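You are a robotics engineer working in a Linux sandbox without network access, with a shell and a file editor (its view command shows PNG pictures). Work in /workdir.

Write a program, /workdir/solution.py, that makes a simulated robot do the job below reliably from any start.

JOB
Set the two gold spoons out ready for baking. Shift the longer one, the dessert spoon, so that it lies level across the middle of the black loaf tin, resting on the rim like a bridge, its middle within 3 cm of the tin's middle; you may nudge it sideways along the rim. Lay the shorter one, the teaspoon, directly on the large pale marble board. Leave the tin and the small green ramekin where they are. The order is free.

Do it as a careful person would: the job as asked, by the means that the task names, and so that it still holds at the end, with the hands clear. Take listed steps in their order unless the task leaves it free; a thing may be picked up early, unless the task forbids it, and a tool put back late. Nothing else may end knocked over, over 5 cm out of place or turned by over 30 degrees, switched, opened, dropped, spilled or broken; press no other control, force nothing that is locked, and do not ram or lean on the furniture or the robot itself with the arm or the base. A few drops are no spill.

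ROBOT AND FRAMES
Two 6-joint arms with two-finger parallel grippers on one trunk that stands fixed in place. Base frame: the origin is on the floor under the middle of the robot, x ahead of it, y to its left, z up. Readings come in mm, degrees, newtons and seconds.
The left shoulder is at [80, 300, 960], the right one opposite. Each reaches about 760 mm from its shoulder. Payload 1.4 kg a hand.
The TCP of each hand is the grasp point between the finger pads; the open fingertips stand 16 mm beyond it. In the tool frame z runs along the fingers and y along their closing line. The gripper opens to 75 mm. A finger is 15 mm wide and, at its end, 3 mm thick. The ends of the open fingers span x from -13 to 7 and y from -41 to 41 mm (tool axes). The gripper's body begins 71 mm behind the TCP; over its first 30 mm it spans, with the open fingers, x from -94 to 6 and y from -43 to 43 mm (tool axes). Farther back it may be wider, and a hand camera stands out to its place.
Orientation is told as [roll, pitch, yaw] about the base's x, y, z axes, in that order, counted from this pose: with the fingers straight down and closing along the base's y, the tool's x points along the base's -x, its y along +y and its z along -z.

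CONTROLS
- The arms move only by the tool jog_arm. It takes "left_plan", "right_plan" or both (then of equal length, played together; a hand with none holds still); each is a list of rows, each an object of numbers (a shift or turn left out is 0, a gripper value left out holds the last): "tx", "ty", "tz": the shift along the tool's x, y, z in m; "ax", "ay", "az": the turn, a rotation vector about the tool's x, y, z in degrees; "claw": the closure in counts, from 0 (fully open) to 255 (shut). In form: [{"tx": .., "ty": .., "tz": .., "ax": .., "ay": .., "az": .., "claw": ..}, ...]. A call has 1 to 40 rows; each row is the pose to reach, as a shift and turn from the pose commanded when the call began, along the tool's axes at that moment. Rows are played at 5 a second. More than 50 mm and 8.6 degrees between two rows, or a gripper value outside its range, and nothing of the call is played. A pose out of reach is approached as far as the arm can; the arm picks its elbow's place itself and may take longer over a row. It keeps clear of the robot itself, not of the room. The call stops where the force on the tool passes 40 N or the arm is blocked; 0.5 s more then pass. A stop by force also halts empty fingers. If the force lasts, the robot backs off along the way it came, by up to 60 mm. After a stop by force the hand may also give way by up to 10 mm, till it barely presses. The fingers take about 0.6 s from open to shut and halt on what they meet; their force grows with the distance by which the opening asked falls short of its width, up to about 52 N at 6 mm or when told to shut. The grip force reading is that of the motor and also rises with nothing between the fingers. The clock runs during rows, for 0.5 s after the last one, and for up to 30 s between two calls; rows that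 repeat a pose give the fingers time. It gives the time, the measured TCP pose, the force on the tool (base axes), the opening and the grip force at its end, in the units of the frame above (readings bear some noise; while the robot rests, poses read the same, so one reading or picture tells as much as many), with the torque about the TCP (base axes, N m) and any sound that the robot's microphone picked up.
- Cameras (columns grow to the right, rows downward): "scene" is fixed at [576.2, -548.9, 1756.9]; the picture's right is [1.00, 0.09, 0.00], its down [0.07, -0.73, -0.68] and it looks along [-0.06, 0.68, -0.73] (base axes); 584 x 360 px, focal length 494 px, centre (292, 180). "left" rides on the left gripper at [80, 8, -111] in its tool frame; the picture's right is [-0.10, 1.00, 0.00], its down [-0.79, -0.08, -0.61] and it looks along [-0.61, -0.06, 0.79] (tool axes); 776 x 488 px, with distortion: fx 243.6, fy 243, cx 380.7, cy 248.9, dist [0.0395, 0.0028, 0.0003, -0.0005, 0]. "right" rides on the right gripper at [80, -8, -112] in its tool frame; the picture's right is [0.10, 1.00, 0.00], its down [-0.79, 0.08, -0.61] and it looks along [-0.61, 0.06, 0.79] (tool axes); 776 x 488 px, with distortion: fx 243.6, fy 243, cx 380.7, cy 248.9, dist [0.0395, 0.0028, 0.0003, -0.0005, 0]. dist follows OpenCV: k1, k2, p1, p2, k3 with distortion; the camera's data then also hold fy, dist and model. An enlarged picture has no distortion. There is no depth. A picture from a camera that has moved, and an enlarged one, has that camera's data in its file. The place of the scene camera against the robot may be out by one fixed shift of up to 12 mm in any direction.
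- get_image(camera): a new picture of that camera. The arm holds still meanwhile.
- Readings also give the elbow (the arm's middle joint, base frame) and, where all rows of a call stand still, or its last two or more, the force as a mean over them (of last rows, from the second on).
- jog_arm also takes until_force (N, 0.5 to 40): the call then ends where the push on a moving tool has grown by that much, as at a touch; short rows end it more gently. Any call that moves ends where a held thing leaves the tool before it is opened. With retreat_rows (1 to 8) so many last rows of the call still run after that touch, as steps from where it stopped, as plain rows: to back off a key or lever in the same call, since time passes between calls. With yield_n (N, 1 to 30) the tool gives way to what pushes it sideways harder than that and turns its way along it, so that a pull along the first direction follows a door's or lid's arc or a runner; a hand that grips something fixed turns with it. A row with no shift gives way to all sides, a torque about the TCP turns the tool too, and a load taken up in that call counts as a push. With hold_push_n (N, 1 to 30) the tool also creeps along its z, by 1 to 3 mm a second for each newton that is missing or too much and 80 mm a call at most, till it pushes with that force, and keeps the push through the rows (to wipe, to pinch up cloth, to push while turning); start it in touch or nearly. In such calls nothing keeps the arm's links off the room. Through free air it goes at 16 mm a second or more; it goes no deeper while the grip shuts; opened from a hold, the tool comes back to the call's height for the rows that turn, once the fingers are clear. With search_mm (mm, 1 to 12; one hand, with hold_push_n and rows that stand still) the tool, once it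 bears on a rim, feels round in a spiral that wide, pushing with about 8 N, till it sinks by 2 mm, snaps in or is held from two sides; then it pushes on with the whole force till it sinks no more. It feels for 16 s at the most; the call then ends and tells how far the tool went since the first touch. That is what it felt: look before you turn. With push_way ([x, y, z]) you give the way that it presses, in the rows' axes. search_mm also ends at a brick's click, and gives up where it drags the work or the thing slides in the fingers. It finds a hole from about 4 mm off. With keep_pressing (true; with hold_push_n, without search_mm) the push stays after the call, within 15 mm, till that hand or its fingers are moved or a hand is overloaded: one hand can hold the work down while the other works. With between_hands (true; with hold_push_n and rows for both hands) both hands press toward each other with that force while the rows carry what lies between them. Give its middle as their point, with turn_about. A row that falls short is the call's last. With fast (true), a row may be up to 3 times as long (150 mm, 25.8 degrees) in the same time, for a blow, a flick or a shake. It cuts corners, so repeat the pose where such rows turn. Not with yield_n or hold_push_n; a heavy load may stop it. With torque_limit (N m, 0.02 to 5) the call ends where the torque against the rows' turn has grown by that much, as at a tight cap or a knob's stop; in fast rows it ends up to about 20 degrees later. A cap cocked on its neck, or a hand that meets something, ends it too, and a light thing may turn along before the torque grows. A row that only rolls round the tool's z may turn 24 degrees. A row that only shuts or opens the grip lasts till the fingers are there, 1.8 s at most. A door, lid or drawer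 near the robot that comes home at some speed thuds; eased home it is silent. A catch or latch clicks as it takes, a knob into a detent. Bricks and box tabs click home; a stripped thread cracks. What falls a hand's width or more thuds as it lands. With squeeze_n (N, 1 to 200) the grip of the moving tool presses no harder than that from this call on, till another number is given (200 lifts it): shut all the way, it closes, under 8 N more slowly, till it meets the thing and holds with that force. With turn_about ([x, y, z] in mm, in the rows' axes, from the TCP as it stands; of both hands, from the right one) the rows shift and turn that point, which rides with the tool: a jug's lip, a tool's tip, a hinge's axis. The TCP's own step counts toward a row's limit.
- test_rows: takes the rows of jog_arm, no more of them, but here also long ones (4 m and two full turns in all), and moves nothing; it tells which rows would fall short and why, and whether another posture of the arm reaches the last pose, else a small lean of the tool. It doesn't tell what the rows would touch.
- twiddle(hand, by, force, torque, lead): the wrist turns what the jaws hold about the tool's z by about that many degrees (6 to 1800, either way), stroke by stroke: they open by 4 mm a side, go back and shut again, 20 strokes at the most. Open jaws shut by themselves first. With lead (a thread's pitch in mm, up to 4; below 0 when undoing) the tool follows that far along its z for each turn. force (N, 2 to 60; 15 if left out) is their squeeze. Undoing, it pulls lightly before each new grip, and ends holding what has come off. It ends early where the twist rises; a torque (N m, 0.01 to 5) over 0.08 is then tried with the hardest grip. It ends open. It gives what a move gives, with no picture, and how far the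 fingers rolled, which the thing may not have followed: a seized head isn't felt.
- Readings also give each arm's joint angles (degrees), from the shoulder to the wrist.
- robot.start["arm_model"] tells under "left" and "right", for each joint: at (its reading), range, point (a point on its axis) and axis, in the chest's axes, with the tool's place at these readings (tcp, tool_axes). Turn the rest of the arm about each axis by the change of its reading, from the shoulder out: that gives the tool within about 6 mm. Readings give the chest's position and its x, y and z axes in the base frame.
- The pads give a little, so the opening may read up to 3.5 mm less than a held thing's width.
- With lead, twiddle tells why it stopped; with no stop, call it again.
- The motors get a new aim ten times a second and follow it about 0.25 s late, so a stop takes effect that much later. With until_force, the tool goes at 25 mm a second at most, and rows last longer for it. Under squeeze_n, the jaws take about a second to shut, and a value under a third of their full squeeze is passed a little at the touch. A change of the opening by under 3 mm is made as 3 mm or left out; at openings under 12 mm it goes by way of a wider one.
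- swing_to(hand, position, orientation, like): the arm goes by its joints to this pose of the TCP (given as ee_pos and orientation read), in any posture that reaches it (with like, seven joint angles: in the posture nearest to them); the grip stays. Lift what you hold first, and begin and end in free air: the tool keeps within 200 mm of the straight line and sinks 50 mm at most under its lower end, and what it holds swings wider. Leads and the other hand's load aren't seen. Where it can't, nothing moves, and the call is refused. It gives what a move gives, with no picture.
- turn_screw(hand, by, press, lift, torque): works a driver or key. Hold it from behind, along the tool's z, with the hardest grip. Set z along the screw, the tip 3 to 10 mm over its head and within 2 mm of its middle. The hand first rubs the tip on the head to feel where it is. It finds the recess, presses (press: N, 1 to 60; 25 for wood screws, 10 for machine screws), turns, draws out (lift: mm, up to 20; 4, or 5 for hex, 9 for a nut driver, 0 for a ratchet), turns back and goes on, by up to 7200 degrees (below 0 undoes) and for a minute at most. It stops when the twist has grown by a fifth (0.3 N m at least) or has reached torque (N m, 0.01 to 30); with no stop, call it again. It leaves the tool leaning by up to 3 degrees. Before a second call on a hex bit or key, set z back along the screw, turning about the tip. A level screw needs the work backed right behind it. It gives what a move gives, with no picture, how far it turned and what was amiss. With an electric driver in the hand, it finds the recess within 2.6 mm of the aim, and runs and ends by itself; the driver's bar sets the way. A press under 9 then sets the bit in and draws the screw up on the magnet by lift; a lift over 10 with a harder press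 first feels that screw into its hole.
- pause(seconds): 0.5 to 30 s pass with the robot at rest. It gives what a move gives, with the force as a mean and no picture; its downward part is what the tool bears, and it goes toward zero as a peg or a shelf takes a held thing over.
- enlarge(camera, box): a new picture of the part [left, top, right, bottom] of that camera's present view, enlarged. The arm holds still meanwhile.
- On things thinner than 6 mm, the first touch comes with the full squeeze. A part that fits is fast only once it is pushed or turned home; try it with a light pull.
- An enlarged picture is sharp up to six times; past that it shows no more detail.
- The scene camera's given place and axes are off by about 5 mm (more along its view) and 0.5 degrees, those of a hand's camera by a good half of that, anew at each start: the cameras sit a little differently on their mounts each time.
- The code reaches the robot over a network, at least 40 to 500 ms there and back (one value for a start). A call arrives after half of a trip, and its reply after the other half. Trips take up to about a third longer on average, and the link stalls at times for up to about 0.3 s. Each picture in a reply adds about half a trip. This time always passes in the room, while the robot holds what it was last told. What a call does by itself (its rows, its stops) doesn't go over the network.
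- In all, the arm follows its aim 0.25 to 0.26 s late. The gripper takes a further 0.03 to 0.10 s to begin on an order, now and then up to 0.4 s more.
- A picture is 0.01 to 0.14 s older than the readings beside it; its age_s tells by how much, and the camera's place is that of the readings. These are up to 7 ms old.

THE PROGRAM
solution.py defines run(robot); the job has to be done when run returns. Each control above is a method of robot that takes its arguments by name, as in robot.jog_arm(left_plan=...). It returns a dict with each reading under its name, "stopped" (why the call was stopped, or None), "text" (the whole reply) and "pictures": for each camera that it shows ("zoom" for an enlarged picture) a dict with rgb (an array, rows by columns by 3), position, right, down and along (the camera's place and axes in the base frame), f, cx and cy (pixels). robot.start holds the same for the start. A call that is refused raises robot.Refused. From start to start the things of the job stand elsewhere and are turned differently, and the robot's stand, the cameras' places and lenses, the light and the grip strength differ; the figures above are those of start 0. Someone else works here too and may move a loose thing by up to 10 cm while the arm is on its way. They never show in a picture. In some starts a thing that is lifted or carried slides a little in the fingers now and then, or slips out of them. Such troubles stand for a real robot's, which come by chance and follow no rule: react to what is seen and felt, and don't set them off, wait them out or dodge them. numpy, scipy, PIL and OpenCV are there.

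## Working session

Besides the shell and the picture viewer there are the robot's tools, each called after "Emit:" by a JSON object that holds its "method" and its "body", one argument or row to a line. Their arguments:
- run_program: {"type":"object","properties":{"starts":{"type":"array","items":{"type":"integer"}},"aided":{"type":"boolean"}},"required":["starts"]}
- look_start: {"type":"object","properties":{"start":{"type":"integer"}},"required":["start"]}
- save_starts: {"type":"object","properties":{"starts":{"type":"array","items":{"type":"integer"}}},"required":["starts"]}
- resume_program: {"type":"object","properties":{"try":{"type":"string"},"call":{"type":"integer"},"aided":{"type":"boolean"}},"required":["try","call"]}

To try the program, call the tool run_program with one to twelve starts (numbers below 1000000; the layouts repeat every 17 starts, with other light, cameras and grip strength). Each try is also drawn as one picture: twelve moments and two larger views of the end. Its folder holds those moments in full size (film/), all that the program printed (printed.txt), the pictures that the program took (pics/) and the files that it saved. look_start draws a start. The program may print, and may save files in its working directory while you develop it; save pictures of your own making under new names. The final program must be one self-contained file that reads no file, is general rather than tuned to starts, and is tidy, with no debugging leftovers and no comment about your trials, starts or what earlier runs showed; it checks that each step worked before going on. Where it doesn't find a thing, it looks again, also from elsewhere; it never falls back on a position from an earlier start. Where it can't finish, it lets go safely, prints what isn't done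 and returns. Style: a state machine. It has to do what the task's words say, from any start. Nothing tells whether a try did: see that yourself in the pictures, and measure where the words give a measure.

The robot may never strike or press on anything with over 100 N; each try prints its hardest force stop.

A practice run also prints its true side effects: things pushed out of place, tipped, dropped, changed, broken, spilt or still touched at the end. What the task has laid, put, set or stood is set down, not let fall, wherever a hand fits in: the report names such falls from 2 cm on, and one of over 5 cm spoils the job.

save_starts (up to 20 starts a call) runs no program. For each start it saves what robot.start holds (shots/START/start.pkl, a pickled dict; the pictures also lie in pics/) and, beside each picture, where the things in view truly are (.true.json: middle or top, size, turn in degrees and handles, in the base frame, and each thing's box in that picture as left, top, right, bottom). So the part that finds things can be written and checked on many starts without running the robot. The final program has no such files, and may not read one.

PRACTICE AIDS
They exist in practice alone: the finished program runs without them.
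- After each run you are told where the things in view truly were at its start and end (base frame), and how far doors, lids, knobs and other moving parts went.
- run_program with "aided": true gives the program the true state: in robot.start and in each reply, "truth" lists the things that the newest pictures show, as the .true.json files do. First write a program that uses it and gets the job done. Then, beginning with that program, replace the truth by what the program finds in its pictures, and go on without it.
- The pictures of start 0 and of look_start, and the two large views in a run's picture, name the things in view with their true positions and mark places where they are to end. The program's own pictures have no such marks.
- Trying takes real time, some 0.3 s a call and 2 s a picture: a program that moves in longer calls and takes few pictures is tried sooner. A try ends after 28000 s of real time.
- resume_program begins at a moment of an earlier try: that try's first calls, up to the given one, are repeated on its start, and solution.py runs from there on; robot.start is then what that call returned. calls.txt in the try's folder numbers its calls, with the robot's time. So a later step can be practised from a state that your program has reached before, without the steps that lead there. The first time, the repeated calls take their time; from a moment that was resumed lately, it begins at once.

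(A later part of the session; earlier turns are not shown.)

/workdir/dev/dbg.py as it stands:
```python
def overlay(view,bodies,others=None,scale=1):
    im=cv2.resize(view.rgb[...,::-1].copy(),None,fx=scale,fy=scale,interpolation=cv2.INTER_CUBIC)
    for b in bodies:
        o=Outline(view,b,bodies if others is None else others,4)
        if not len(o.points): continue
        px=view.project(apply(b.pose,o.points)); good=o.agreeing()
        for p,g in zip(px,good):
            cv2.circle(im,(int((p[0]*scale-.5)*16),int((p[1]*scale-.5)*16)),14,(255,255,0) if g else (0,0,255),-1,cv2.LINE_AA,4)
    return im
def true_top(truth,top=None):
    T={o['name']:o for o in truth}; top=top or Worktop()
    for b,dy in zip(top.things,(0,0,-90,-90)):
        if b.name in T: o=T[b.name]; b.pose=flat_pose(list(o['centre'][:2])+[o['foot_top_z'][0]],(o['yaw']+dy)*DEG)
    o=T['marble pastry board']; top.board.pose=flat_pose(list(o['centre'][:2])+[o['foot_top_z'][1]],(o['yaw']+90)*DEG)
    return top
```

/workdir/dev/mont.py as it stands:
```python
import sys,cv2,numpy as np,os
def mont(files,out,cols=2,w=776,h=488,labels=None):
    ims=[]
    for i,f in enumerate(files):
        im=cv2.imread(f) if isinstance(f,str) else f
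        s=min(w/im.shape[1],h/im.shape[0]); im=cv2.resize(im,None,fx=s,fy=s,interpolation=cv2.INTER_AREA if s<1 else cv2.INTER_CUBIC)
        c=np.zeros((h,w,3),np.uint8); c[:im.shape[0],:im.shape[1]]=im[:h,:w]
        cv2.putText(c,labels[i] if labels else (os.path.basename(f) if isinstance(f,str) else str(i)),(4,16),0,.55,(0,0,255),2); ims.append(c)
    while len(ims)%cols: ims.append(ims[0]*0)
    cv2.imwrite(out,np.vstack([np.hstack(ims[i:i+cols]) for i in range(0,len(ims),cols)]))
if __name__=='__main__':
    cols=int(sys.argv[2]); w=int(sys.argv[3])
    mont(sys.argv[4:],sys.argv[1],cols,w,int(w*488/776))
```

```bash
cd /workdir && wc -l dev/p*_*.py; grep -v -e "^   jog" -e "miss" runs/011_start33/trace.txt | cut -c1-220
```

```text
  278 dev/p1_geom.py
  209 dev/p2_vision.py
  182 dev/p3_search.py
  203 dev/p4_arm.py
  173 dev/p5_plan.py
  252 dev/p6_job.py
 1297 total
STATE survey call 0
 SEARCH 0 scene {'loa': [0.81], 'ram': [0.86], 'mar': [0.44], 'des': [0.95], 'tea': [0.91]}
  FOUND loaf tin 548.7 -46.9 939.0 136.9 -0.0
  FOUND ramekin 688.7 -192.1 939.0 -0.0 -0.0
  FOUND marble board 547.6 -166.9 939.0 140.0 0.0
  FOUND dessert spoon 487.2 10.6 1009.0 -133.0 -0.0
  FOUND teaspoon 689.1 -192.6 981.0 -133.0 -0.0
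  cpu 5.6
STATE choose call 7
  plan dessert spoon right cost 0.6 tilt -44 roll 0 along -10 goal [ 547.2  -48.6 1009. ] -133 margin -17
STATE approach call 7
 REG 1 err [-5.2 -9.9  4.7] [-3.5  1.3  0.9] 0.81 0.87/211 1.00/7 0.89/75 0.47/15 [0. 0.]
  plan dessert spoon right cost 0.4 tilt -41 roll 0 along -10 goal [ 547.2  -48.6 1009. ] -133 margin -17
STATE straddle call 11
 LOOK 2 err [-5.  -9.1  2.8] [-3.6  1.1  0.9] grip off [-1.1  0.3 20.5] [ 0.1  0.6 -0.1] 0.94/213 0.00/0 0.92/91 0.00/0 shows 1.00 spoon [ 487.2   11.5 1009.3] -132.9
 LOOK 3 err [-4.8 -8.   2.8] [-3.4  0.9  0.7] grip off [-1.7 -0.3  0.8] [-0.1  0.1  0.1] 0.89/205 0.00/0 0.92/96 0.00/0 shows 1.00 spoon [ 486.5   11.6 1009.4] -133.0
STATE nudge call 22
STATE let_go call 34
STATE withdraw call 37
STATE survey call 42
 SEARCH 4 scene {'loa': [0.77], 'ram': [0.88], 'mar': [0.44], 'des': [0.95], 'tea': [0.91]}
  FOUND loaf tin 548.8 -47.0 938.9 136.9 -0.0
  FOUND ramekin 688.8 -192.2 938.9 -0.0 -0.0
  FOUND marble board 547.7 -167.0 938.9 140.0 0.0
  FOUND dessert spoon 548.3 -45.6 1008.9 -133.0 -0.0
  FOUND teaspoon 689.2 -192.6 980.9 -133.0 -0.0
  cpu 6.0
STATE choose call 49
  plan teaspoon right cost 5.4 tilt -56 roll 14 along -7 goal [ 581.2 -257.8  938.9] -121 margin 50
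STATE approach call 49
 REG 5 err [-8.3 -5.4  1.4] [-1.5  1.8  0.4] 0.87 0.88/144 0.97/88 0.90/62 0.82/49 [0. 0.]
  plan teaspoon right cost 5.0 tilt -56 roll 14 along -7 goal [ 581.2 -257.8  938.9] -121 margin 50
STATE straddle call 53
 LOOK 6 err [-7.9 -9.1 -0.3] [-1.7  2.   0.9] grip off [ 1.9 -2.8 17.9] [ 0.  -0.9  0.3] 0.71/70 0.90/126 0.73/15 0.63/54 shows 1.00 spoon [ 689.  -193.1  980.8] -133.1
 LOOK 7 err [-8.2 -6.6 -0.7] [-2.1  2.3  0.6] grip off [-2.5 -0.8  0.8] [ 0.6 -0.3  0. ] 0.92/83 0.76/83 0.00/0 0.84/31 shows 0.28 spoon [ 688.8 -193.2  980.8] -133.2
STATE let_go call 70
STATE withdraw call 73
STATE survey call 78
 SEARCH 8 scene {'loa': [0.78], 'ram': [0.86], 'mar': [0.43], 'des': [0.95], 'tea': [0.91]}
  FOUND loaf tin 548.8 -47.0 938.9 136.9 -0.0
  FOUND ramekin 688.8 -192.2 938.9 -0.0 -0.0
  FOUND marble board 546.4 -168.5 938.9 140.0 0.0
  FOUND dessert spoon 548.3 -45.6 1008.9 -133.0 -0.0
  FOUND teaspoon 689.2 -192.6 980.9 -133.0 -0.0
  cpu 6.2
STATE choose call 85
  plan teaspoon right cost 5.4 tilt -56 roll 14 along -7 goal [ 567.6 -249.   938.9] -133 margin 50
STATE approach call 85
 REG 9 err [-7.6 -5.4  1.4] [-1.6  1.8  0.5] 0.89 0.88/147 0.97/87 0.93/61 0.85/47 [0. 0.]
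  plan teaspoon right cost 4.9 tilt -56 roll 14 along -7 goal [ 567.6 -249.   938.9] -133 margin 50
STATE straddle call 89
 LOOK 10 err [-8.  -9.1 -0.8] [-2.2  2.1  0.9] grip off [ 1.4 -3.4 20.1] [ 0.2 -1.   0.8] 0.60/88 0.92/125 0.86/28 0.61/54 shows 1.00 spoon [ 689.  -193.1  980.8] -133.0
 LOOK 11 err [-7.8 -6.1  0. ] [-2.1  2.3  0.5] grip off [-3.  -1.4  2.7] [-0.1  0.4 -0.1] 0.94/88 0.87/84 0.00/0 0.83/29 shows 0.28 spoon [ 688.7 -193.1  980.8] -133.1
STATE let_go call 103
STATE withdraw call 106
STATE survey call 111
 SEARCH 12 scene {'loa': [0.78], 'ram': [0.87], 'mar': [0.44], 'des': [0.95], 'tea': [0.91]}
  FOUND loaf tin 548.8 -47.0 938.9 136.9 -0.0
  FOUND ramekin 688.8 -192.2 938.9 -0.0 -0.0
  FOUND marble board 547.7 -167.0 938.9 140.0 0.0
  FOUND dessert spoon 548.3 -45.6 1008.9 -133.0 -0.0
  FOUND teaspoon 689.2 -192.6 980.9 -133.0 -0.0
  cpu 5.7
STATE choose call 118
  plan teaspoon right cost 5.4 tilt -56 roll 14 along -7 goal [ 581.2 -257.8  938.9] -121 margin 50
STATE approach call 118
 REG 13 err [-8.4 -5.1  1.4] [-1.6  1.7  0.3] 0.88 0.92/145 0.94/88 0.90/61 0.83/46 [0. 0.]
  plan teaspoon right cost 5.0 tilt -56 roll 14 along -7 goal [ 581.2 -257.8  938.9] -121 margin 50
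STATE straddle call 122
 LOOK 14 err [-7.9 -8.8 -1. ] [-1.7  2.   1. ] grip off [ 0.9 -3.5 17.3] [-0.5 -0.5  0.6] 0.69/78 0.95/123 0.64/11 0.64/53 shows 1.00 spoon [ 688.9 -193.1  980.8] -133.1
 LOOK 15 err [-8.2 -6.   0.2] [-2.1  2.1  1.1] grip off [-1.3 -3.3 -0.4] [ 0.1 -0.5  0.2] 0.79/81 0.73/82 0.00/0 0.85/26 shows 0.34 spoon [ 688.9 -193.2  980.8] -133.1
STATE pick_up call 137
STATE carry call 138
 LOOK 16 err [-8.  -6.3  0.4] [-1.8  2.2  1.2] grip off [ 1.6  1.1 -2. ] [-0.4  0.2  0.3] 0.82/85 0.93/142 0.00/0 0.52/23 shows 1.00 spoon [ 688.4 -192.6  993.4] -133.2
 LOOK 17 err [-8.2 -6.1  2. ] [-1.1  1.9  1.3] grip off [ 1.7  1.2 -2.1] [-0.5  0.3  0.2] 0.63/68 0.88/83 0.89/28 0.55/22 shows 1.00 spoon [ 580.2 -256.3 1016.2] -120.6
STATE set_down call 146
STATE let_go call 152
STATE withdraw call 155
STATE survey call 160
 SEARCH 18 scene {'loa': [0.77], 'ram': [0.89], 'mar': [0.41], 'des': [0.95], 'tea': [0.9]}
  FOUND loaf tin 548.7 -46.9 939.0 136.9 -0.0
  FOUND ramekin 688.8 -192.2 939.0 -0.0 -0.0
  FOUND marble board 547.7 -166.9 939.0 140.0 0.0
  FOUND dessert spoon 548.3 -45.5 1009.0 -133.0 -0.0
  FOUND teaspoon 582.4 -253.8 939.0 -120.9 0.0
  cpu 5.8
STATE choose call 167
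```

```bash
cd /workdir && grep -v -e "^   jog" -e "miss" runs/011_start28/trace.txt | cut -c1-260 | tail -32; ls runs/011_start28
```

```text
STATE withdraw call 79
STATE survey call 84
 SEARCH 8 scene {'loa': [0.75], 'ram': [0.78], 'mar': [0.46], 'des': [0.83], 'tea': [0.57, 0.6, 0.78]}
  FOUND loaf tin 599.8 56.2 918.2 94.5 -0.0
  FOUND ramekin 594.0 254.3 918.2 -0.0 0.0
  FOUND marble board 679.5 139.2 918.2 97.0 0.0
  FOUND dessert spoon 598.9 55.3 988.2 2.6 0.0
  FOUND teaspoon 593.9 255.3 960.2 4.5 0.0
  cpu 6.3
STATE choose call 91
  plan teaspoon left cost 3.8 tilt 50 roll 0 along -2 goal [708.1 299.9 918.2] -7 margin 38
STATE approach call 91
 REG 9 err [ -2.8   9.8 -10.1] [ 0.6 -0.1 -0.1] 0.86 0.96/112 0.92/85 0.67/30 0.93/46 [0. 0.]
  plan teaspoon left cost 5.3 tilt 50 roll -7 along -2 goal [706.2 315.8 918.2] 5 margin 32
STATE straddle call 95
 LOOK 10 err [ -2.5   8.1 -10. ] [ 0.7  0.3 -0.4] grip off [ 0.6  1.5 20.6] [-0.1  0.4 -0.5] 0.64/66 0.95/123 1.00/25 0.80/59 shows 1.00 spoon [593.9 254.3 960.1] 4.7
 LOOK 11 err [-3.7  9.7 -8.7] [ 0.3  0.3 -0.4] grip off [-0.3  2.6  0.5] [-0.4  0.   0.2] 0.74/84 0.90/94 0.00/0 0.66/47 shows 0.56 spoon [594.2 254.5 960.2] 4.7
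STATE pick_up call 109
STATE carry call 110
 LOOK 12 err [-3.2 10.2 -9.6] [ 0.7  0.3 -0.3] grip off [-0.5  0.6 -0.2] [ 0.3 -1.5 -0.3] 0.73/79 0.97/133 0.96/27 0.39/38 shows 0.94 spoon [594.7 253.6 983.8] 5.1
STATE set_down call 115
STATE let_go call 115
STATE withdraw call 118
STATE survey call 123
 SEARCH 13 scene {'loa': [0.78], 'ram': [0.82], 'mar': [0.47], 'des': [0.83], 'tea': [0.71, 0.66, 0.36, 0.42, 0.19, 0.18, 0.17, 0.18, 0.15, 0.16, 0.16, 0.17, 0.16, 0.14]}
  FOUND loaf tin 599.8 56.4 918.0 94.5 -0.0
  FOUND ramekin 594.3 254.5 918.0 -0.0 -0.0
  FOUND marble board 679.6 139.4 918.0 97.0 0.0
  FOUND dessert spoon 598.9 55.5 988.0 2.6 0.0
  FOUND teaspoon 629.5 258.8 960.0 49.7 -0.0
  cpu 6.7
STATE choose call 132
calls.txt
film
film.png
log.pkl
look00_search.jpg
look01_reg.jpg
look02_loc.jpg
look03_loc.jpg
look04_search.jpg
look05_reg.jpg
look06_loc.jpg
look07_loc.jpg
look08_search.jpg
look09_reg.jpg
look10_loc.jpg
look11_loc.jpg
look12_loc.jpg
look13_search.jpg
pics
printed.txt
solution.py
trace.txt
```

```bash
cd /workdir && grep -v -e "^   jog" -e "miss" runs/011_start28/trace.txt | cut -c1-200 | sed -n '22,36p'; ls runs/011_start28/pics | tail -12 | tr '\n' ' '; ls runs/011_start28/film; python3 dev/mont.py /tmp/all.png 2 880 runs/011_start33/look07_loc.jpg runs/011_start28/look11_loc.jpg runs/011_start28/look13_search.jpg $(ls runs/011_start28/pics/*zoom*.png | tail -3)
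```

```text
  FOUND loaf tin 599.8 56.7 917.8 94.5 -0.0
  FOUND ramekin 594.0 254.9 917.8 -0.0 0.0
  FOUND marble board 679.5 139.7 917.8 97.0 0.0
  FOUND dessert spoon 599.2 30.9 987.8 15.2 -0.0
  FOUND teaspoon 593.8 255.9 959.8 4.7 0.0
  cpu 5.9
STATE choose call 53
  plan dessert spoon left cost 2.3 tilt 50 roll -12 along -4 goal [602.1  56.8 987.8] 4 margin -14
STATE approach call 53
 REG 5 err [-3.2 17.  -9.1] [ 0.7  0.4 -1.9] 0.82 0.89/246 0.81/37 0.84/73 0.77/43 [0. 0.]
  plan dessert spoon left cost 3.6 tilt 50 roll -18 along -4 goal [602.1  56.8 987.8] 4 margin -14
STATE straddle call 57
 LOOK 6 err [ -5.7  11.3 -11. ] [ 1.5  0.4 -1.5] grip off [-3.7  1.5 20.5] [ 0.3 -0.6  0.4] 0.92/300 0.00/4 0.79/76 0.75/4 shows 1.00 spoon [599.5  30.6 988.1] 15.4
 LOOK 7 err [ -3.4  14.2 -11.3] [ 1.5  0.3 -0.9] grip off [ 3.6  1.2 -1.2] [-0.  -0.2  0.7] 0.92/250 0.00/3 0.36/70 0.50/8 shows 0.38 spoon [599.5  30.6 988.1] 15.5
STATE nudge call 70
151_zoom.json 151_zoom.png 152_zoom.json 152_zoom.png 153_zoom.json 153_zoom.png 154_zoom.json 154_zoom.png 155_zoom.json 155_zoom.png 156_zoom.json 156_zoom.png 00_0s.png
01_12s.png
02_23s.png
03_40s.png
04_57s.png
05_65s.png
06_82s.png
07_93s.png
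08_110s.png
09_130s.png
10_145s.png
11_167s.png
```

View /tmp/all.png

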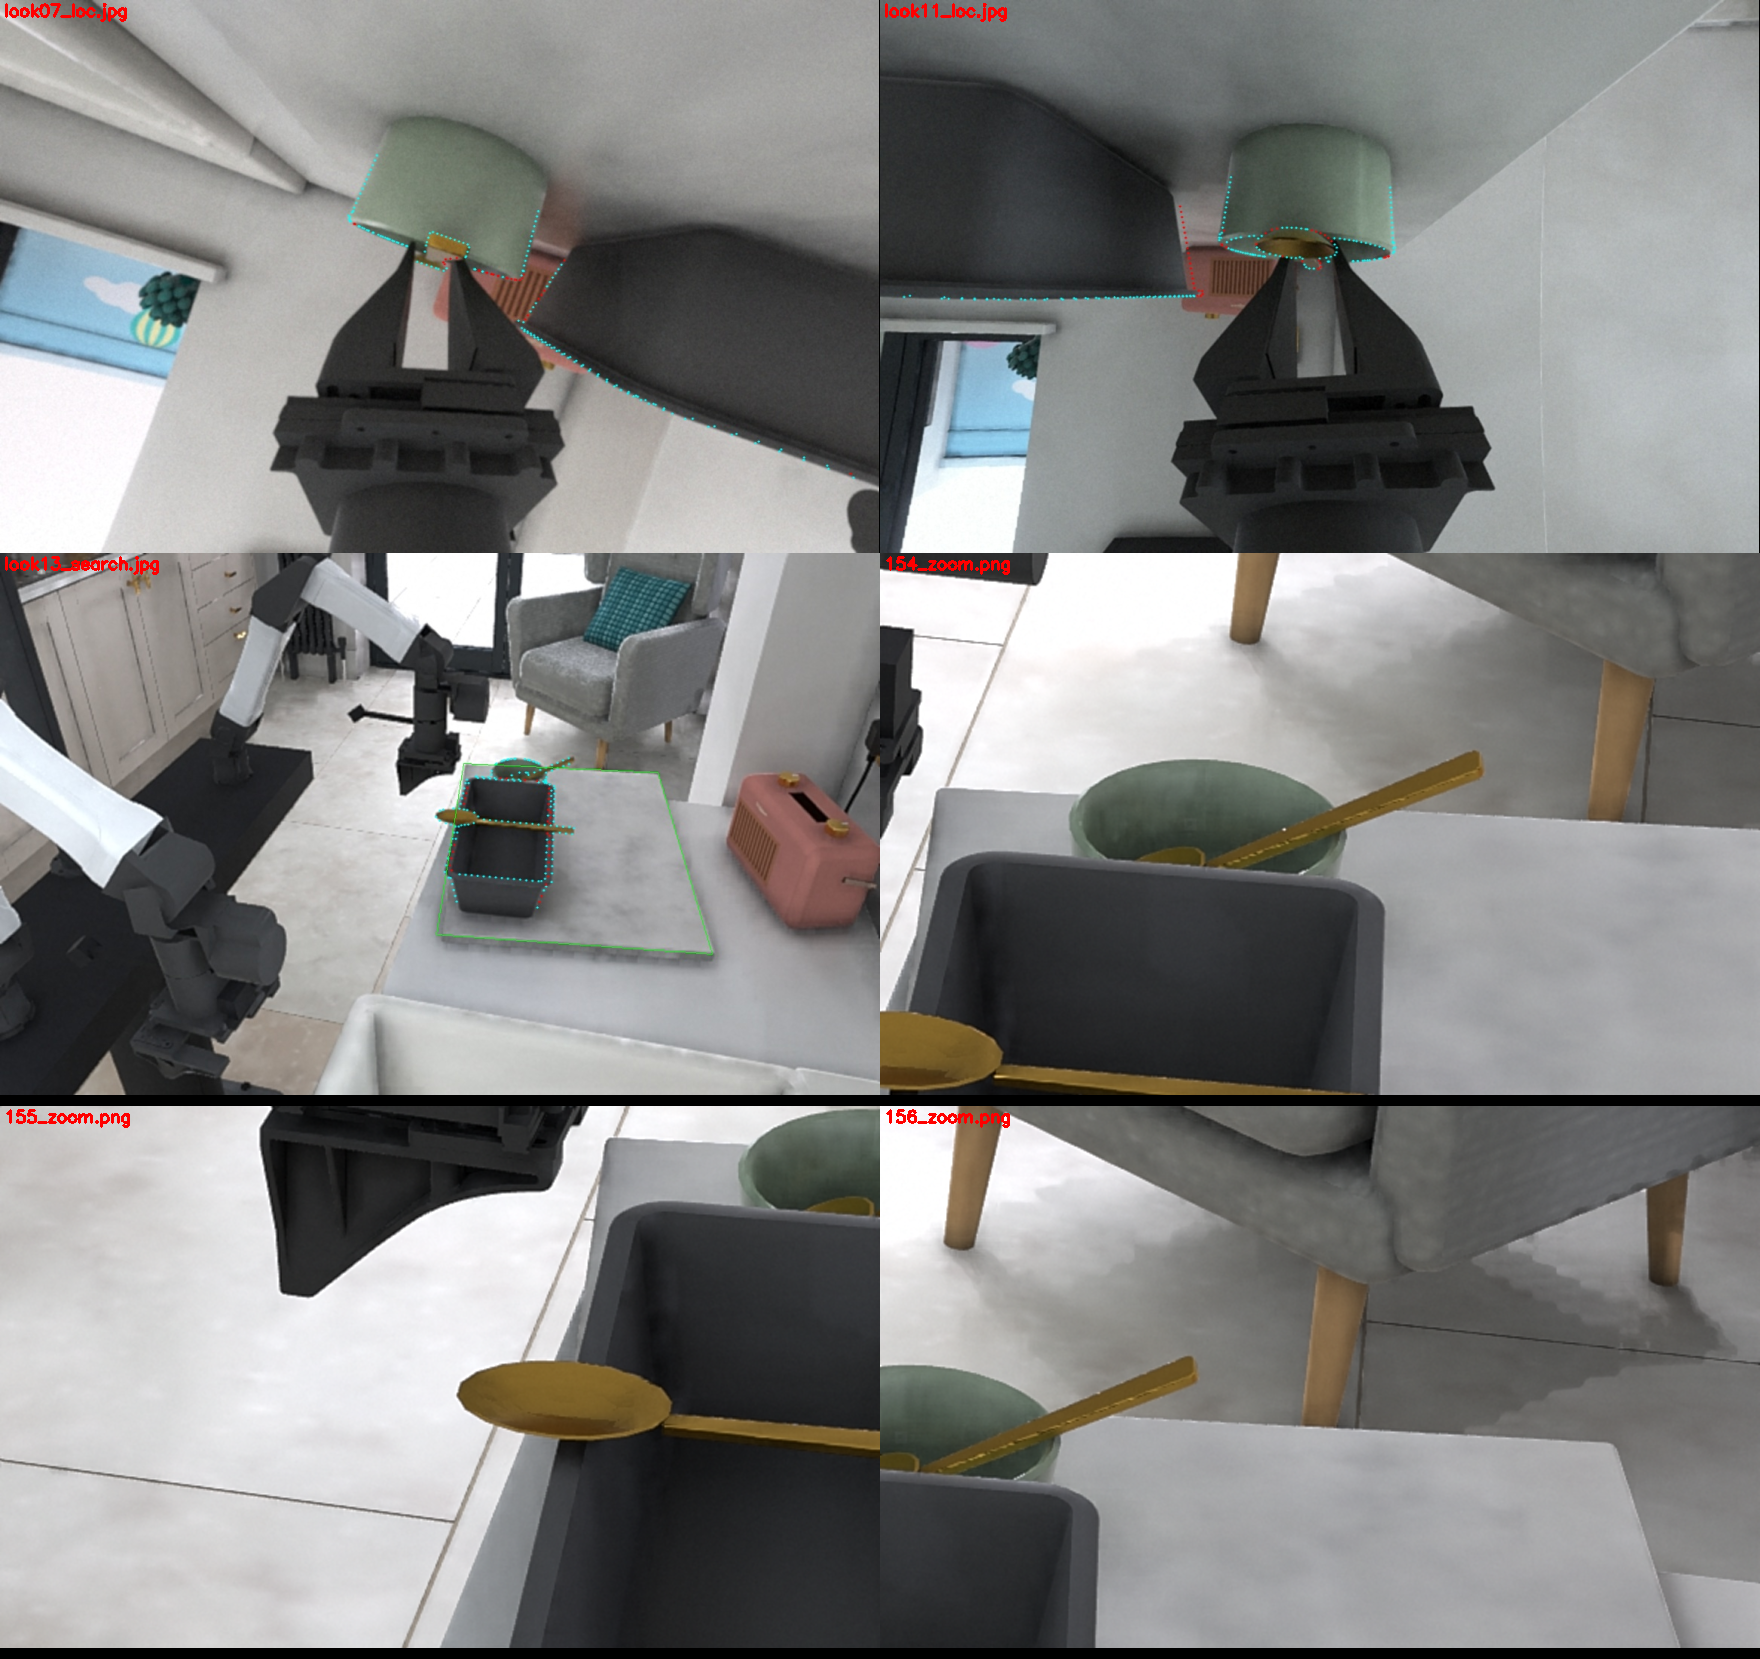

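```bash
cd /workdir && sed -n '8,80p' runs/011_start28/trace.txt | cut -c1-190 | grep -v FOUND | awk '/jog/{j=$0; getline n; if(n ~ /miss/){sub(/ +miss/," miss",n); print j n} else {print j; print n}; next} {print}' | sed 's/  */ /g' | head -48;  python3 dev/mont.py /tmp/all.png 3 580 runs/011_start28/look0[1235]*.jpg runs/011_start28/look0[67]*.jpg
```

```text
 cpu 5.7
STATE choose call 7
 plan dessert spoon left cost 3.5 tilt 59 roll -6 along 2 goal [602. 57.1 987.6] 4 margin -14
STATE approach call 7
 jog 9.5 l 3 pos [397.5 301.1 885.3] w 20.6 F [0.5 0. 0.8] 
 jog 11.8 l 8 pos [ 289.8 300. 1073.9] w 20.6 F [ 1.6 1.8 -0.2] 
 miss [-0.2 -0.6 1.3] [-0.2 -0.2 0. ] of 216
 jog 15.3 l 14 pos [ 557.4 -1.9 1069.5] w 20.6 F [ 6.5 -5.1 3.7] miss [ 0.9 -0.2 -3.1] [ 0.1 0. -0.1] of 403
 REG 1 err [ -3.4 15.9 -11.3] [ 1.6 -0. -1.4] 0.92 0.93/230 0.00/0 0.97/67 1.00/8 [0. 0.]
 plan dessert spoon left cost 5.1 tilt 56 roll -18 along 2 goal [602. 57.1 987.6] 4 margin -14
STATE straddle call 11
 jog 17.3 l 1 pos [ 553.8 13.8 1057.7] w 20.6 F [ 1.8 -0.4 2.2] miss [-0.2 -0.2 -0.5] [ 0. 0.1 -0. ] of 0
 jog 19.2 l 4 pos [ 596.4 -20.9 1030.7] w 20.6 F [ 5.5 -4.8 3.2] miss [-1.1 -2.1 5.1] [ 0.2 -0.9 -0. ] of 63
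 jog 20.4 l 2 pos [ 597.4 -19.3 1018.9] w 20.6 F [-0.3 -0.7 0.8] miss [ 0.5 0.6 -3.3] [ 0.2 0.3 -0. ] of 9
 jog 21.2 l 1 pos [ 597.7 -18.5 1012.4] w 20.6 F [ 9.5 -7.8 4.1] miss [ 0.2 0.3 -1.2] [-0. 0.1 -0.2] of 5
 LOOK 2 err [ -5.2 12.1 -12.4] [ 1.7 0.1 -1.7] grip off [-2.2 3.7 18.3] [ 0.1 -0. -0.7] 0.89/215 0.00/0 0.54/72 0.00/0 shows 0.31 spoon [606.5 -26.9 987.9] 3.8
 jog 22.6 l 1 pos [ 598.7 -20.7 1016. ] w 20.6 F [-5.6 2.6 -2. ] miss [ 0.8 -1.6 2.1] [-0.1 0.1 -0.2] of 5
 jog 23.5 l 1 pos [ 598. -20.1 1006.6] w 20.6 F [12. -8.8 3.5] miss [ 0.1 -1. -7.3] [ 0.3 0.6 -0.2] of 3
 jog 24.4 l 1 pos [ 597.1 -19.3 1011.2] w 20.6 F [12.3 -8.1 3.4] miss [-0.8 -0.2 -2.7] [ 0.1 0.3 -0.2] of 7
 jog 25.2 l 1 pos [ 598.5 -18.1 1015.9] w 20.6 F [-4. 2. -2.8] miss [0.6 1. 2. ] [ 0.1 -0.3 0.5] of 3
 jog 26.3 l 2 pos [ 599.2 -19.7 1010.8] w 20.6 F [ 6. -5. 2.5] miss [0.8 1. 2.5] [-0.3 -0.3 -0.1] of 8
 jog 27.4 l 2 pos [ 599.9 -22.3 1004.8] w 20.6 F [-0.3 0.1 1.2] miss [1.6 1. 4.2] [-0.4 -0.6 0.3] of 11
 jog 28.8 l 3 pos [599.6 -24.9 992.9] w 20.6 F [ 2.7 -1.4 1.8] miss [ 1.4 1. -0.1] [-0.2 -0.3 0.3] of 12
 jog 29.6 l 1 pos [598.8 -26.1 991.5] w 20.6 F [-5.6 5.4 -2.1] miss [ 0.6 -0.2 -1.5] [-0. -0.1 0. ] of 2
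 jog 30.5 l 1 pos [597.9 -25.4 991.1] w 20.6 F [-3. 2.4 -2.4] miss [-0.3 0.5 -1.9] [0.1 0.1 0.1] of 2
 LOOK 3 err [ -5.9 13.8 -11.9] [ 1.8 -0.4 -1.9] grip off [-0.9 2.4 -1.4] [ 0.3 -0.4 -0.3] 0.97/134 0.00/0 0.59/59 0.00/0 shows 0.34 spoon [606.6 -27.1 987.9] 3.9
 jog 31.9 l 1 pos [598.8 -26.2 996. ] w 20.6 F [-7.9 6.2 -2.5] miss [ 0.5 -0.1 3.1] [-0.2 -0.2 -0. ] of 3
 jog 32.8 l 1 pos [598.8 -26.3 996.1] w 20.6 F [-6.3 5.3 -2.1] miss [ 0.5 -0.2 3.2] [-0.2 -0.2 0.1] of 3
STATE nudge call 28
 jog 34.1 l 3 pos [598.8 -26.3 996.2] w 12.4 F [-0.3 -0.4 0.7] 
 jog 35.4 l 3 pos [595.4 -18.1 990.2] w 12.4 F [ 6.9 -5.2 1.2] 
 miss [-2.6 -5.9 -5.4] [ 0.3 0.7 -0.1] of 14
 jog 36.9 l 4 pos [596.3 2.3 995.1] w 12.4 F [10.1 -7.2 3. ] miss [-0.8 0.5 0.1] [-0.2 -0.3 -0.3] of 21
 jog 38.2 l 3 pos [ 596.6 16.1 1001.1] w 12.4 F [ 6.8 -4.8 1.8] miss [0.3 0.2 6.7] [-0.4 -0.7 0.2] of 14
 jog 39.5 l 3 pos [ 596.1 28.8 1002.7] w 12.4 F [ 6.3 -4.5 1.8] miss [ 0.7 -1.1 8.9] [-0.8 -0.7 0.2] of 16
 jog 41.4 l 3 pos [ 596.7 44.5 1003.9] w 12.3 F [ 6.5 -4. 3.1] miss [ 2.1 0.5 10.7] [-0.6 -1.5 0. ] of 18
 jog 42.7 l 3 pos [593.2 59.1 992.8] w 12.3 F [ 3.9 -2.9 2.7] miss [-0.5 1. 0.1] [ 0.5 0.2 -0.3] of 18
 jog 44.2 l 3 pos [592.7 59.7 992.2] w 0.0 F [ 4.6 -4. 0.9] 
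STATE let_go call 36
 jog 46.6 l 3 pos [592.1 58.5 991.6] w 19.9 F [-0.1 -0.6 0.4] 
 jog 47.7 l 2 pos [589.7 63.2 997.5] w 19.9 F [ 0.6 -0.4 -2.5] 
 miss [-2.1 1.4 -4.6] [0.2 0.4 0.2] of 11
 jog 49.0 l 3 pos [ 592.6 65.4 1019.1] w 19.9 F [-1.4 0. -1.9] miss [1. 0.3 6.5] [-0.2 -0.6 0.2] of 15
 jog 49.8 l 1 pos [ 592.4 65.1 1018. ] w 19.9 F [ 1. -1.2 1.7] miss [0.8 0. 5.4] [-0.2 -0.6 0.2] of 7
 jog 50.7 l 1 pos [ 591. 65. 1013.2] w 19.9 F [ 1.5 -1.5 2.4] miss [-0.6 -0.1 0.6] [-0.2 0. -0.2] of 5
STATE withdraw call 41
 jog 51.7 l 1 pos [ 590.2 65.6 1014.6] w 19.9 F [-8.9 4.9 -3.7] miss [-0.8 0.6 -4.6] [ 0.2 0.3 -0. ] of 6
 jog 53.2 l 4 pos [ 558.8 81. 1074.7] w 19.9 F [-0.9 0. -1.8] miss [-0.8 0.6 -4.6] [ 0.2 0.3 -0. ] of 6
```

View /tmp/all.png

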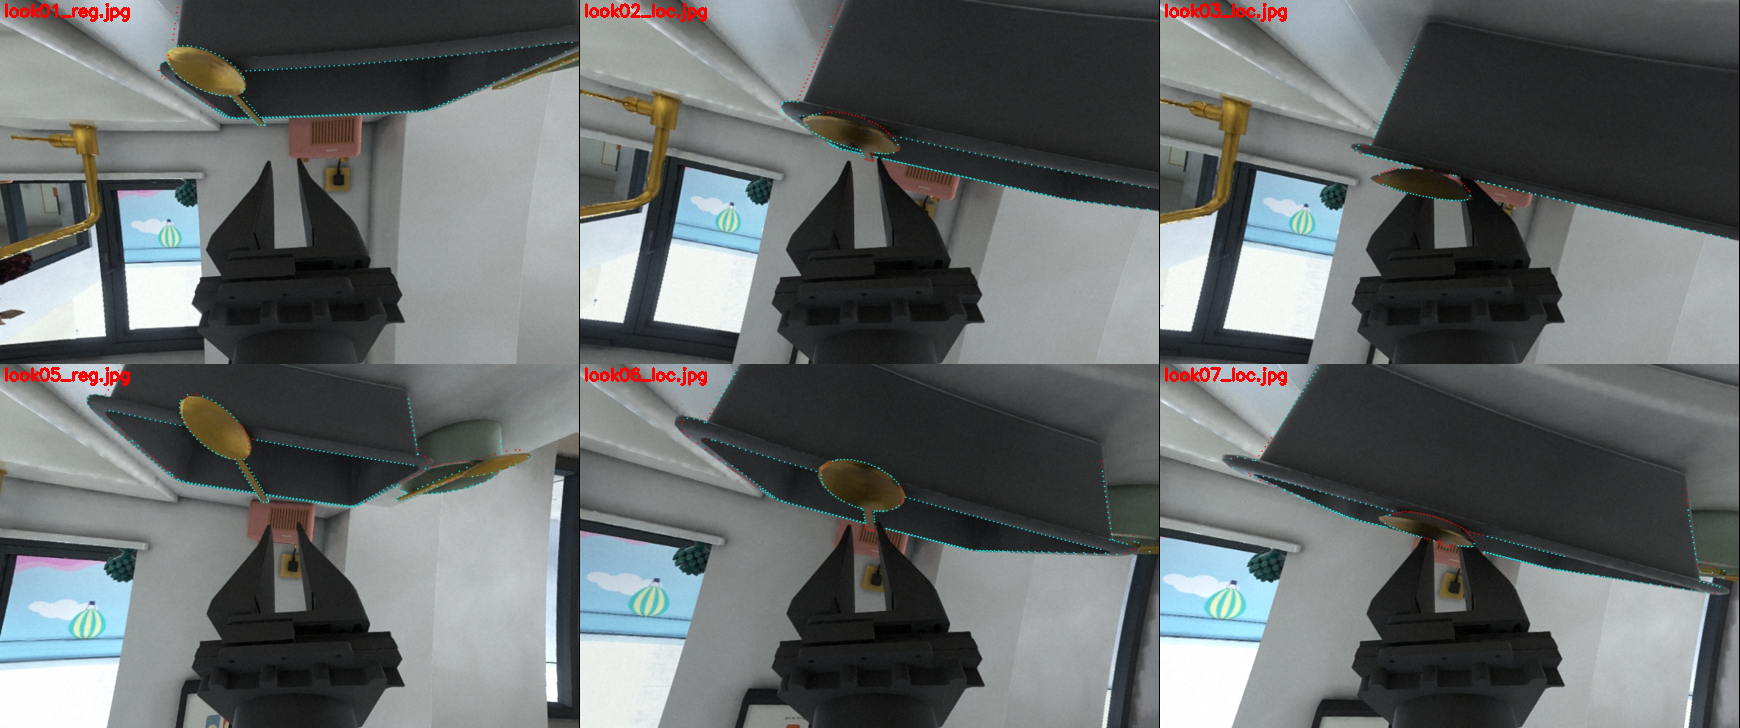

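```bash
cd /workdir/dev; wc -l *.py; cat build.sh; cat p1_geom.py
```

```text
   14 b1.py
    6 cache.py
   24 col.py
    8 common.py
   15 dbg.py
   28 explore_head.py
   33 fing.py
   22 fr.py
   18 g.py
   73 hook.py
   36 kin.py
   13 mont.py
  278 p1_geom.py
  209 p2_vision.py
  182 p3_search.py
  203 p4_arm.py
  173 p5_plan.py
  252 p6_job.py
   14 plantest.py
   19 reach.py
   23 rect.py
   36 reg.py
   24 s1.py
   10 t.py
   34 tune.py
   46 tune1.py
 1793 total
#!/bin/bash
cd /workdir/dev
if [ "$1" = final ]; then cat p[0-9]_*.py > ../solution.py; else cat p[0-9]_*.py dbg.py hook.py > ../solution.py; fi
python3 -c "compile(open('../solution.py').read(),'s','exec')" && wc -l ../solution.py
"""Set two spoons out for baking: the dessert spoon across the middle of the loaf
tin, the teaspoon on the marble board.

The scene camera finds the things by fitting their outlines. Each hand then locates
itself against those things with its own camera, since the arm's readings are too
coarse for a 3 mm handle. Lengths are in mm, angles in radians, poses are 4 x 4.
"""
import enum
import itertools
from dataclasses import dataclass, field, replace

import cv2
import numpy as np
from scipy.ndimage import gaussian_filter1d, map_coordinates, maximum_filter
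from scipy.spatial import ConvexHull
from scipy.spatial.transform import Rotation

DEG = np.pi / 180
AHEAD, LEFT, UP = np.eye(3)
FINGERS_DOWN = np.diag([-1.0, 1.0, -1.0])


# --------------------------------------------------------------------------- geometry

def turn(vectors):
    """Rotation matrices from rotation vectors."""
    flat = Rotation.from_rotvec(np.reshape(vectors, (-1, 3))).as_matrix()
    return flat.reshape(np.shape(vectors) + (3,))


def about(axis, angles):
    return turn(np.multiply.outer(angles, axis))


def pose_of(position=(0, 0, 0), rotation=np.eye(3)):
    position, rotation = np.asarray(position, float), np.asarray(rotation, float)
    pose = np.zeros(np.broadcast_shapes(position.shape[:-1], rotation.shape[:-2]) + (4, 4))
    pose[..., :3, :3], pose[..., :3, 3], pose[..., 3, 3] = rotation, position, 1
    return pose


def flat_pose(position, yaw):
    return pose_of(position, about(UP, yaw))


def shifted(pose, shift):
    return pose_of(pose[..., :3, 3] + shift, pose[..., :3, :3])


def inverse(pose):
    return np.linalg.inv(pose)


def apply(pose, points):
    """Points (n x 3) under one pose, or under each of a stack of poses."""
    return points @ np.swapaxes(pose[..., :3, :3], -1, -2) + pose[..., None, :3, 3]


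def difference(pose, origin):
    """Shift and rotation vector, in base axes, that lead from origin to pose."""
    rotation = Rotation.from_matrix(pose[:3, :3] @ origin[:3, :3].T)
    return np.r_[pose[:3, 3] - origin[:3, 3], rotation.as_rotvec()]


def stepped(pose, step):
    """The pose after a shift and a turn about its own origin, both in base axes."""
    return pose_of(pose[:3, 3] + step[..., :3], turn(step[..., 3:]) @ pose[:3, :3])


def between(start, end, count):
    return stepped(start, np.outer(np.linspace(0, 1, count), difference(end, start)))


def distance(pose, other):
    return np.linalg.norm(pose[..., :3, 3] - other[..., :3, 3], axis=-1)


def yaw_of(pose):
    return np.arctan2(pose[..., 1, 0], pose[..., 0, 0])


def wrapped(angle, period=2 * np.pi):
    return (angle + period / 2) % period - period / 2


def unit(vectors):
    return vectors / np.maximum(np.linalg.norm(vectors, axis=-1, keepdims=True), 1e-9)


def combinations(*axes):
    return np.array(list(itertools.product(*axes)), float)


def ellipse(half_x, half_y, z, centre_x=0.0, count=20):
    angle = (np.arange(count) + 0.5) * 2 * np.pi / count
    return np.c_[centre_x + half_x * np.cos(angle), half_y * np.sin(angle), np.full(count, z)]


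def outside(*overshoots):
    """Signed distance from a block, given how far a point lies beyond it in each direction."""
    overshoots = np.array(overshoots)
    return np.linalg.norm(np.maximum(overshoots, 0), axis=0) + np.minimum(overshoots.max(0), 0)


class Convex:
    """A convex part. A hollow one is open at its top face."""

    def __init__(self, *clouds, hollow=False):
        points = np.vstack(clouds)
        hull = ConvexHull(points)
        self.hollow = hollow
        self.points = points[hull.vertices]
        self.facets = hull.equations
        self.planes = np.unique(hull.equations.round(5), axis=0)
        pairs = [(i, j) for i, row in enumerate(hull.neighbors) for j in row
                 if i < j and self.facets[i, :3] @ self.facets[j, :3] < 1 - 1e-9]
        self.edge_facets = np.array(pairs)
        self.edges = np.array([points[np.intersect1d(hull.simplices[i], hull.simplices[j])]
                               for i, j in pairs])

    def wireframe(self, spacing):
        return np.vstack([np.linspace(a, b, int(np.linalg.norm(b - a) / spacing) + 2) for a, b in self.edges])

    def outline(self, eye):
        """The edges that bound the part as seen from eye."""
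        facing = (self.facets[:, :3] @ eye + self.facets[:, 3] > 0)[self.edge_facets]
        return self.edges[facing[:, 0] != facing[:, 1]]

    def blocks(self, eye, targets, reach):
        """Which lines of sight meet the part within reach times the way to their target."""
        rate = (targets - eye) @ self.planes[:, :3].T
        rate[np.abs(rate) < 1e-9] = 1e-9
        time = -(self.planes[:, :3] @ eye + self.planes[:, 3]) / rate
        entries = np.where(rate < 0, time, -np.inf)
        enter, leave = entries.max(1), np.where(rate > 0, time, np.inf).min(1)
        met = (enter < leave) & (enter < reach) & (leave > 0)
        if self.hollow:
            met &= ~((self.planes[entries.argmax(1), 2] > 0.99) & (leave > reach))
        return met


def wireframe(parts, spacing):
    points = np.vstack([part.wireframe(spacing) for part in parts])
    return points[np.unique((points / spacing * 2).round(), axis=0, return_index=True)[1]]


# ----------------------------------------------------------------------------- things

@dataclass(eq=False)
class Body:
    """Something with a pose: a thing, a hand, or the stand of a camera."""
    name: str
    colour: str = "dark"
    parts: list = field(default_factory=list)
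    mouth: Convex = None
    pose: np.ndarray = field(default_factory=pose_of)

    @property
    def position(self):
        return self.pose[:3, 3]

    def local(self, points):
        return (points - self.position) @ self.pose[:3, :3]

    def hides(self, eye, targets, reach=0.999):
        eye, targets = self.local(eye), self.local(targets)
        return np.any([part.blocks(eye, targets, reach) for part in self.parts], axis=0)


class Vessel(Body):
    """A round or oblong dish. The origin lies under its middle; x runs along it."""
    FLOOR = 4.0

    def __init__(self, name, colour, size, corner, rim, flange, taper):
        self.length, self.width, self.height = size
        self.corner, self.rim, self.taper = corner, rim, taper
        top = self.height
        lip = Convex(self.ring(0.6, top), self.ring(0, top - 1.2), self.ring(0, top - 3.3), hollow=True)
        wall = Convex(self.ring(flange + 0.6, top), self.ring(flange + taper, 3), hollow=True)
        super().__init__(name, colour, [lip, wall], Convex(self.ring(rim, top + 0.1), self.ring(rim, top + 0.2)))

    def ring(self, inset, z):
        radius = max(self.corner - inset, 9)
        circle = ellipse(radius, radius, 0, count=16 if radius < 20 else 32)
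        straight = np.array([self.length / 2, self.width / 2, 0]) - (inset + radius) * (AHEAD + LEFT)
        return circle + np.sign(circle) * straight + z * UP

    def inset(self, points):
        """How far points lie within the outer edge, seen from above."""
        x, y, _ = np.moveaxis(np.abs(self.local(points)), -1, 0)
        return self.corner - outside(x - self.length / 2 + self.corner, y - self.width / 2 + self.corner)

    def gap(self, points):
        """Distance from the wall."""
        inset, z = self.inset(points), points[..., 2] - self.position[2]
        wall = self.rim + self.taper * np.clip(1 - z / self.height, 0, 1)
        return outside(np.maximum(-inset, inset - wall), z - self.height)

    @property
    def top(self):
        return self.position[2] + self.height


class Spoon(Body):
    """The origin lies under the spoon's middle; x runs from the bowl to the handle's end."""
    THICKNESS, NECK_WIDTH, END_WIDTH, height = 3.3, 6.8, 10.8, 7.0

    def __init__(self, name, length, bowl_length, bowl_width):
        self.length, self.bowl_length, self.bowl_width = length, bowl_length, bowl_width
        self.neck, self.bowl_middle = bowl_length - length / 2, (bowl_length - length) / 2
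        bowl = [ellipse(bowl_length / 2 * size, bowl_width / 2 * size, z, self.bowl_middle, 24)
                for size, z in ((1, self.height), (1, 5.2), (0.78, 2.2), (0.3, 0))]
        handle = [combinations([x], [-self.width_at(x) / 2, self.width_at(x) / 2], [0, self.THICKNESS])
                  for x in (self.neck, length / 2)]
        super().__init__(name, "gold", [Convex(*bowl), Convex(*handle)])
        self.skin = wireframe(self.parts, 8)
        self.underside = np.outer(np.arange(4 - length / 2, length / 2, 2), AHEAD)

    def width_at(self, x):
        return np.interp(x, [self.neck, self.length / 2], [self.NECK_WIDTH, self.END_WIDTH])

    def bowl_gap(self, points):
        x, y, z = np.moveaxis(self.local(points), -1, 0)
        across = np.hypot((x - self.bowl_middle) * self.bowl_width / self.bowl_length, y) - self.bowl_width / 2
        return outside(across, np.maximum(-z, z - self.height))

    def gap(self, points):
        x, y, z = np.moveaxis(np.abs(self.local(points)), -1, 0)
        handle = outside(x - self.length / 2, y - self.END_WIDTH / 2, z - self.THICKNESS)
        return np.minimum(handle, self.bowl_gap(points))


class Board(Body):
    """The origin lies in the middle of the top face; x runs along it."""
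    length, width, THICKNESS = 440.0, 330.0, 16.0

    def inset(self, points):
        x, y, _ = np.moveaxis(np.abs(self.local(points)), -1, 0)
        return np.minimum(self.length / 2 - x, self.width / 2 - y)


class Worktop:
    """The things of the job, where they were last seen."""

    def __init__(self):
        self.board = Board("marble board")
        self.tin = Vessel("loaf tin", "dark", (249.5, 130, 70), corner=17, rim=8, flange=4, taper=12.5)
        self.ramekin = Vessel("ramekin", "green", (88, 88, 42), corner=44, rim=3.2, flange=0, taper=4.3)
        self.dessert_spoon = Spoon("dessert spoon", 184, 57.5, 38)
        self.teaspoon = Spoon("teaspoon", 134, 41.5, 28)
        self.vessels, self.spoons = [self.tin, self.ramekin], [self.dessert_spoon, self.teaspoon]
        self.things = self.vessels + self.spoons

    def floor(self, points):
        """The level of the flat surface under each point."""
        level = self.board.position[2] - Board.THICKNESS * (self.board.inset(points) < 0)
        for vessel in self.vessels:
            level = np.where(vessel.inset(points) > vessel.rim, vessel.position[2] + vessel.FLOOR, level)
        return level

    def surface(self, points):
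        """The level of the floor, wall or rim under each point."""
        level = self.floor(points)
        for vessel in self.vessels:
            inset = vessel.inset(points)
            wall = vessel.top - vessel.height * np.maximum(inset - vessel.rim, 0) / vessel.taper
            level = np.where(inset > 0, np.maximum(level, wall), level)
        return level

    def bears(self, spoon, poses, tolerance):
        """Whether the spoon would rest in these poses: touching on both sides of its middle, sunk in nowhere."""
        points = apply(poses, spoon.underside)
        heights = np.array_split(points[..., 2] - self.surface(points), 2, axis=-1)
        return np.all([np.abs(half.min(-1)) < tolerance for half in heights], axis=0)

    def gap(self, points, held=None):
        """Distance from the nearest thing that stands above the floor."""
        return np.min([thing.gap(points) for thing in self.things if thing is not held], axis=0)
```

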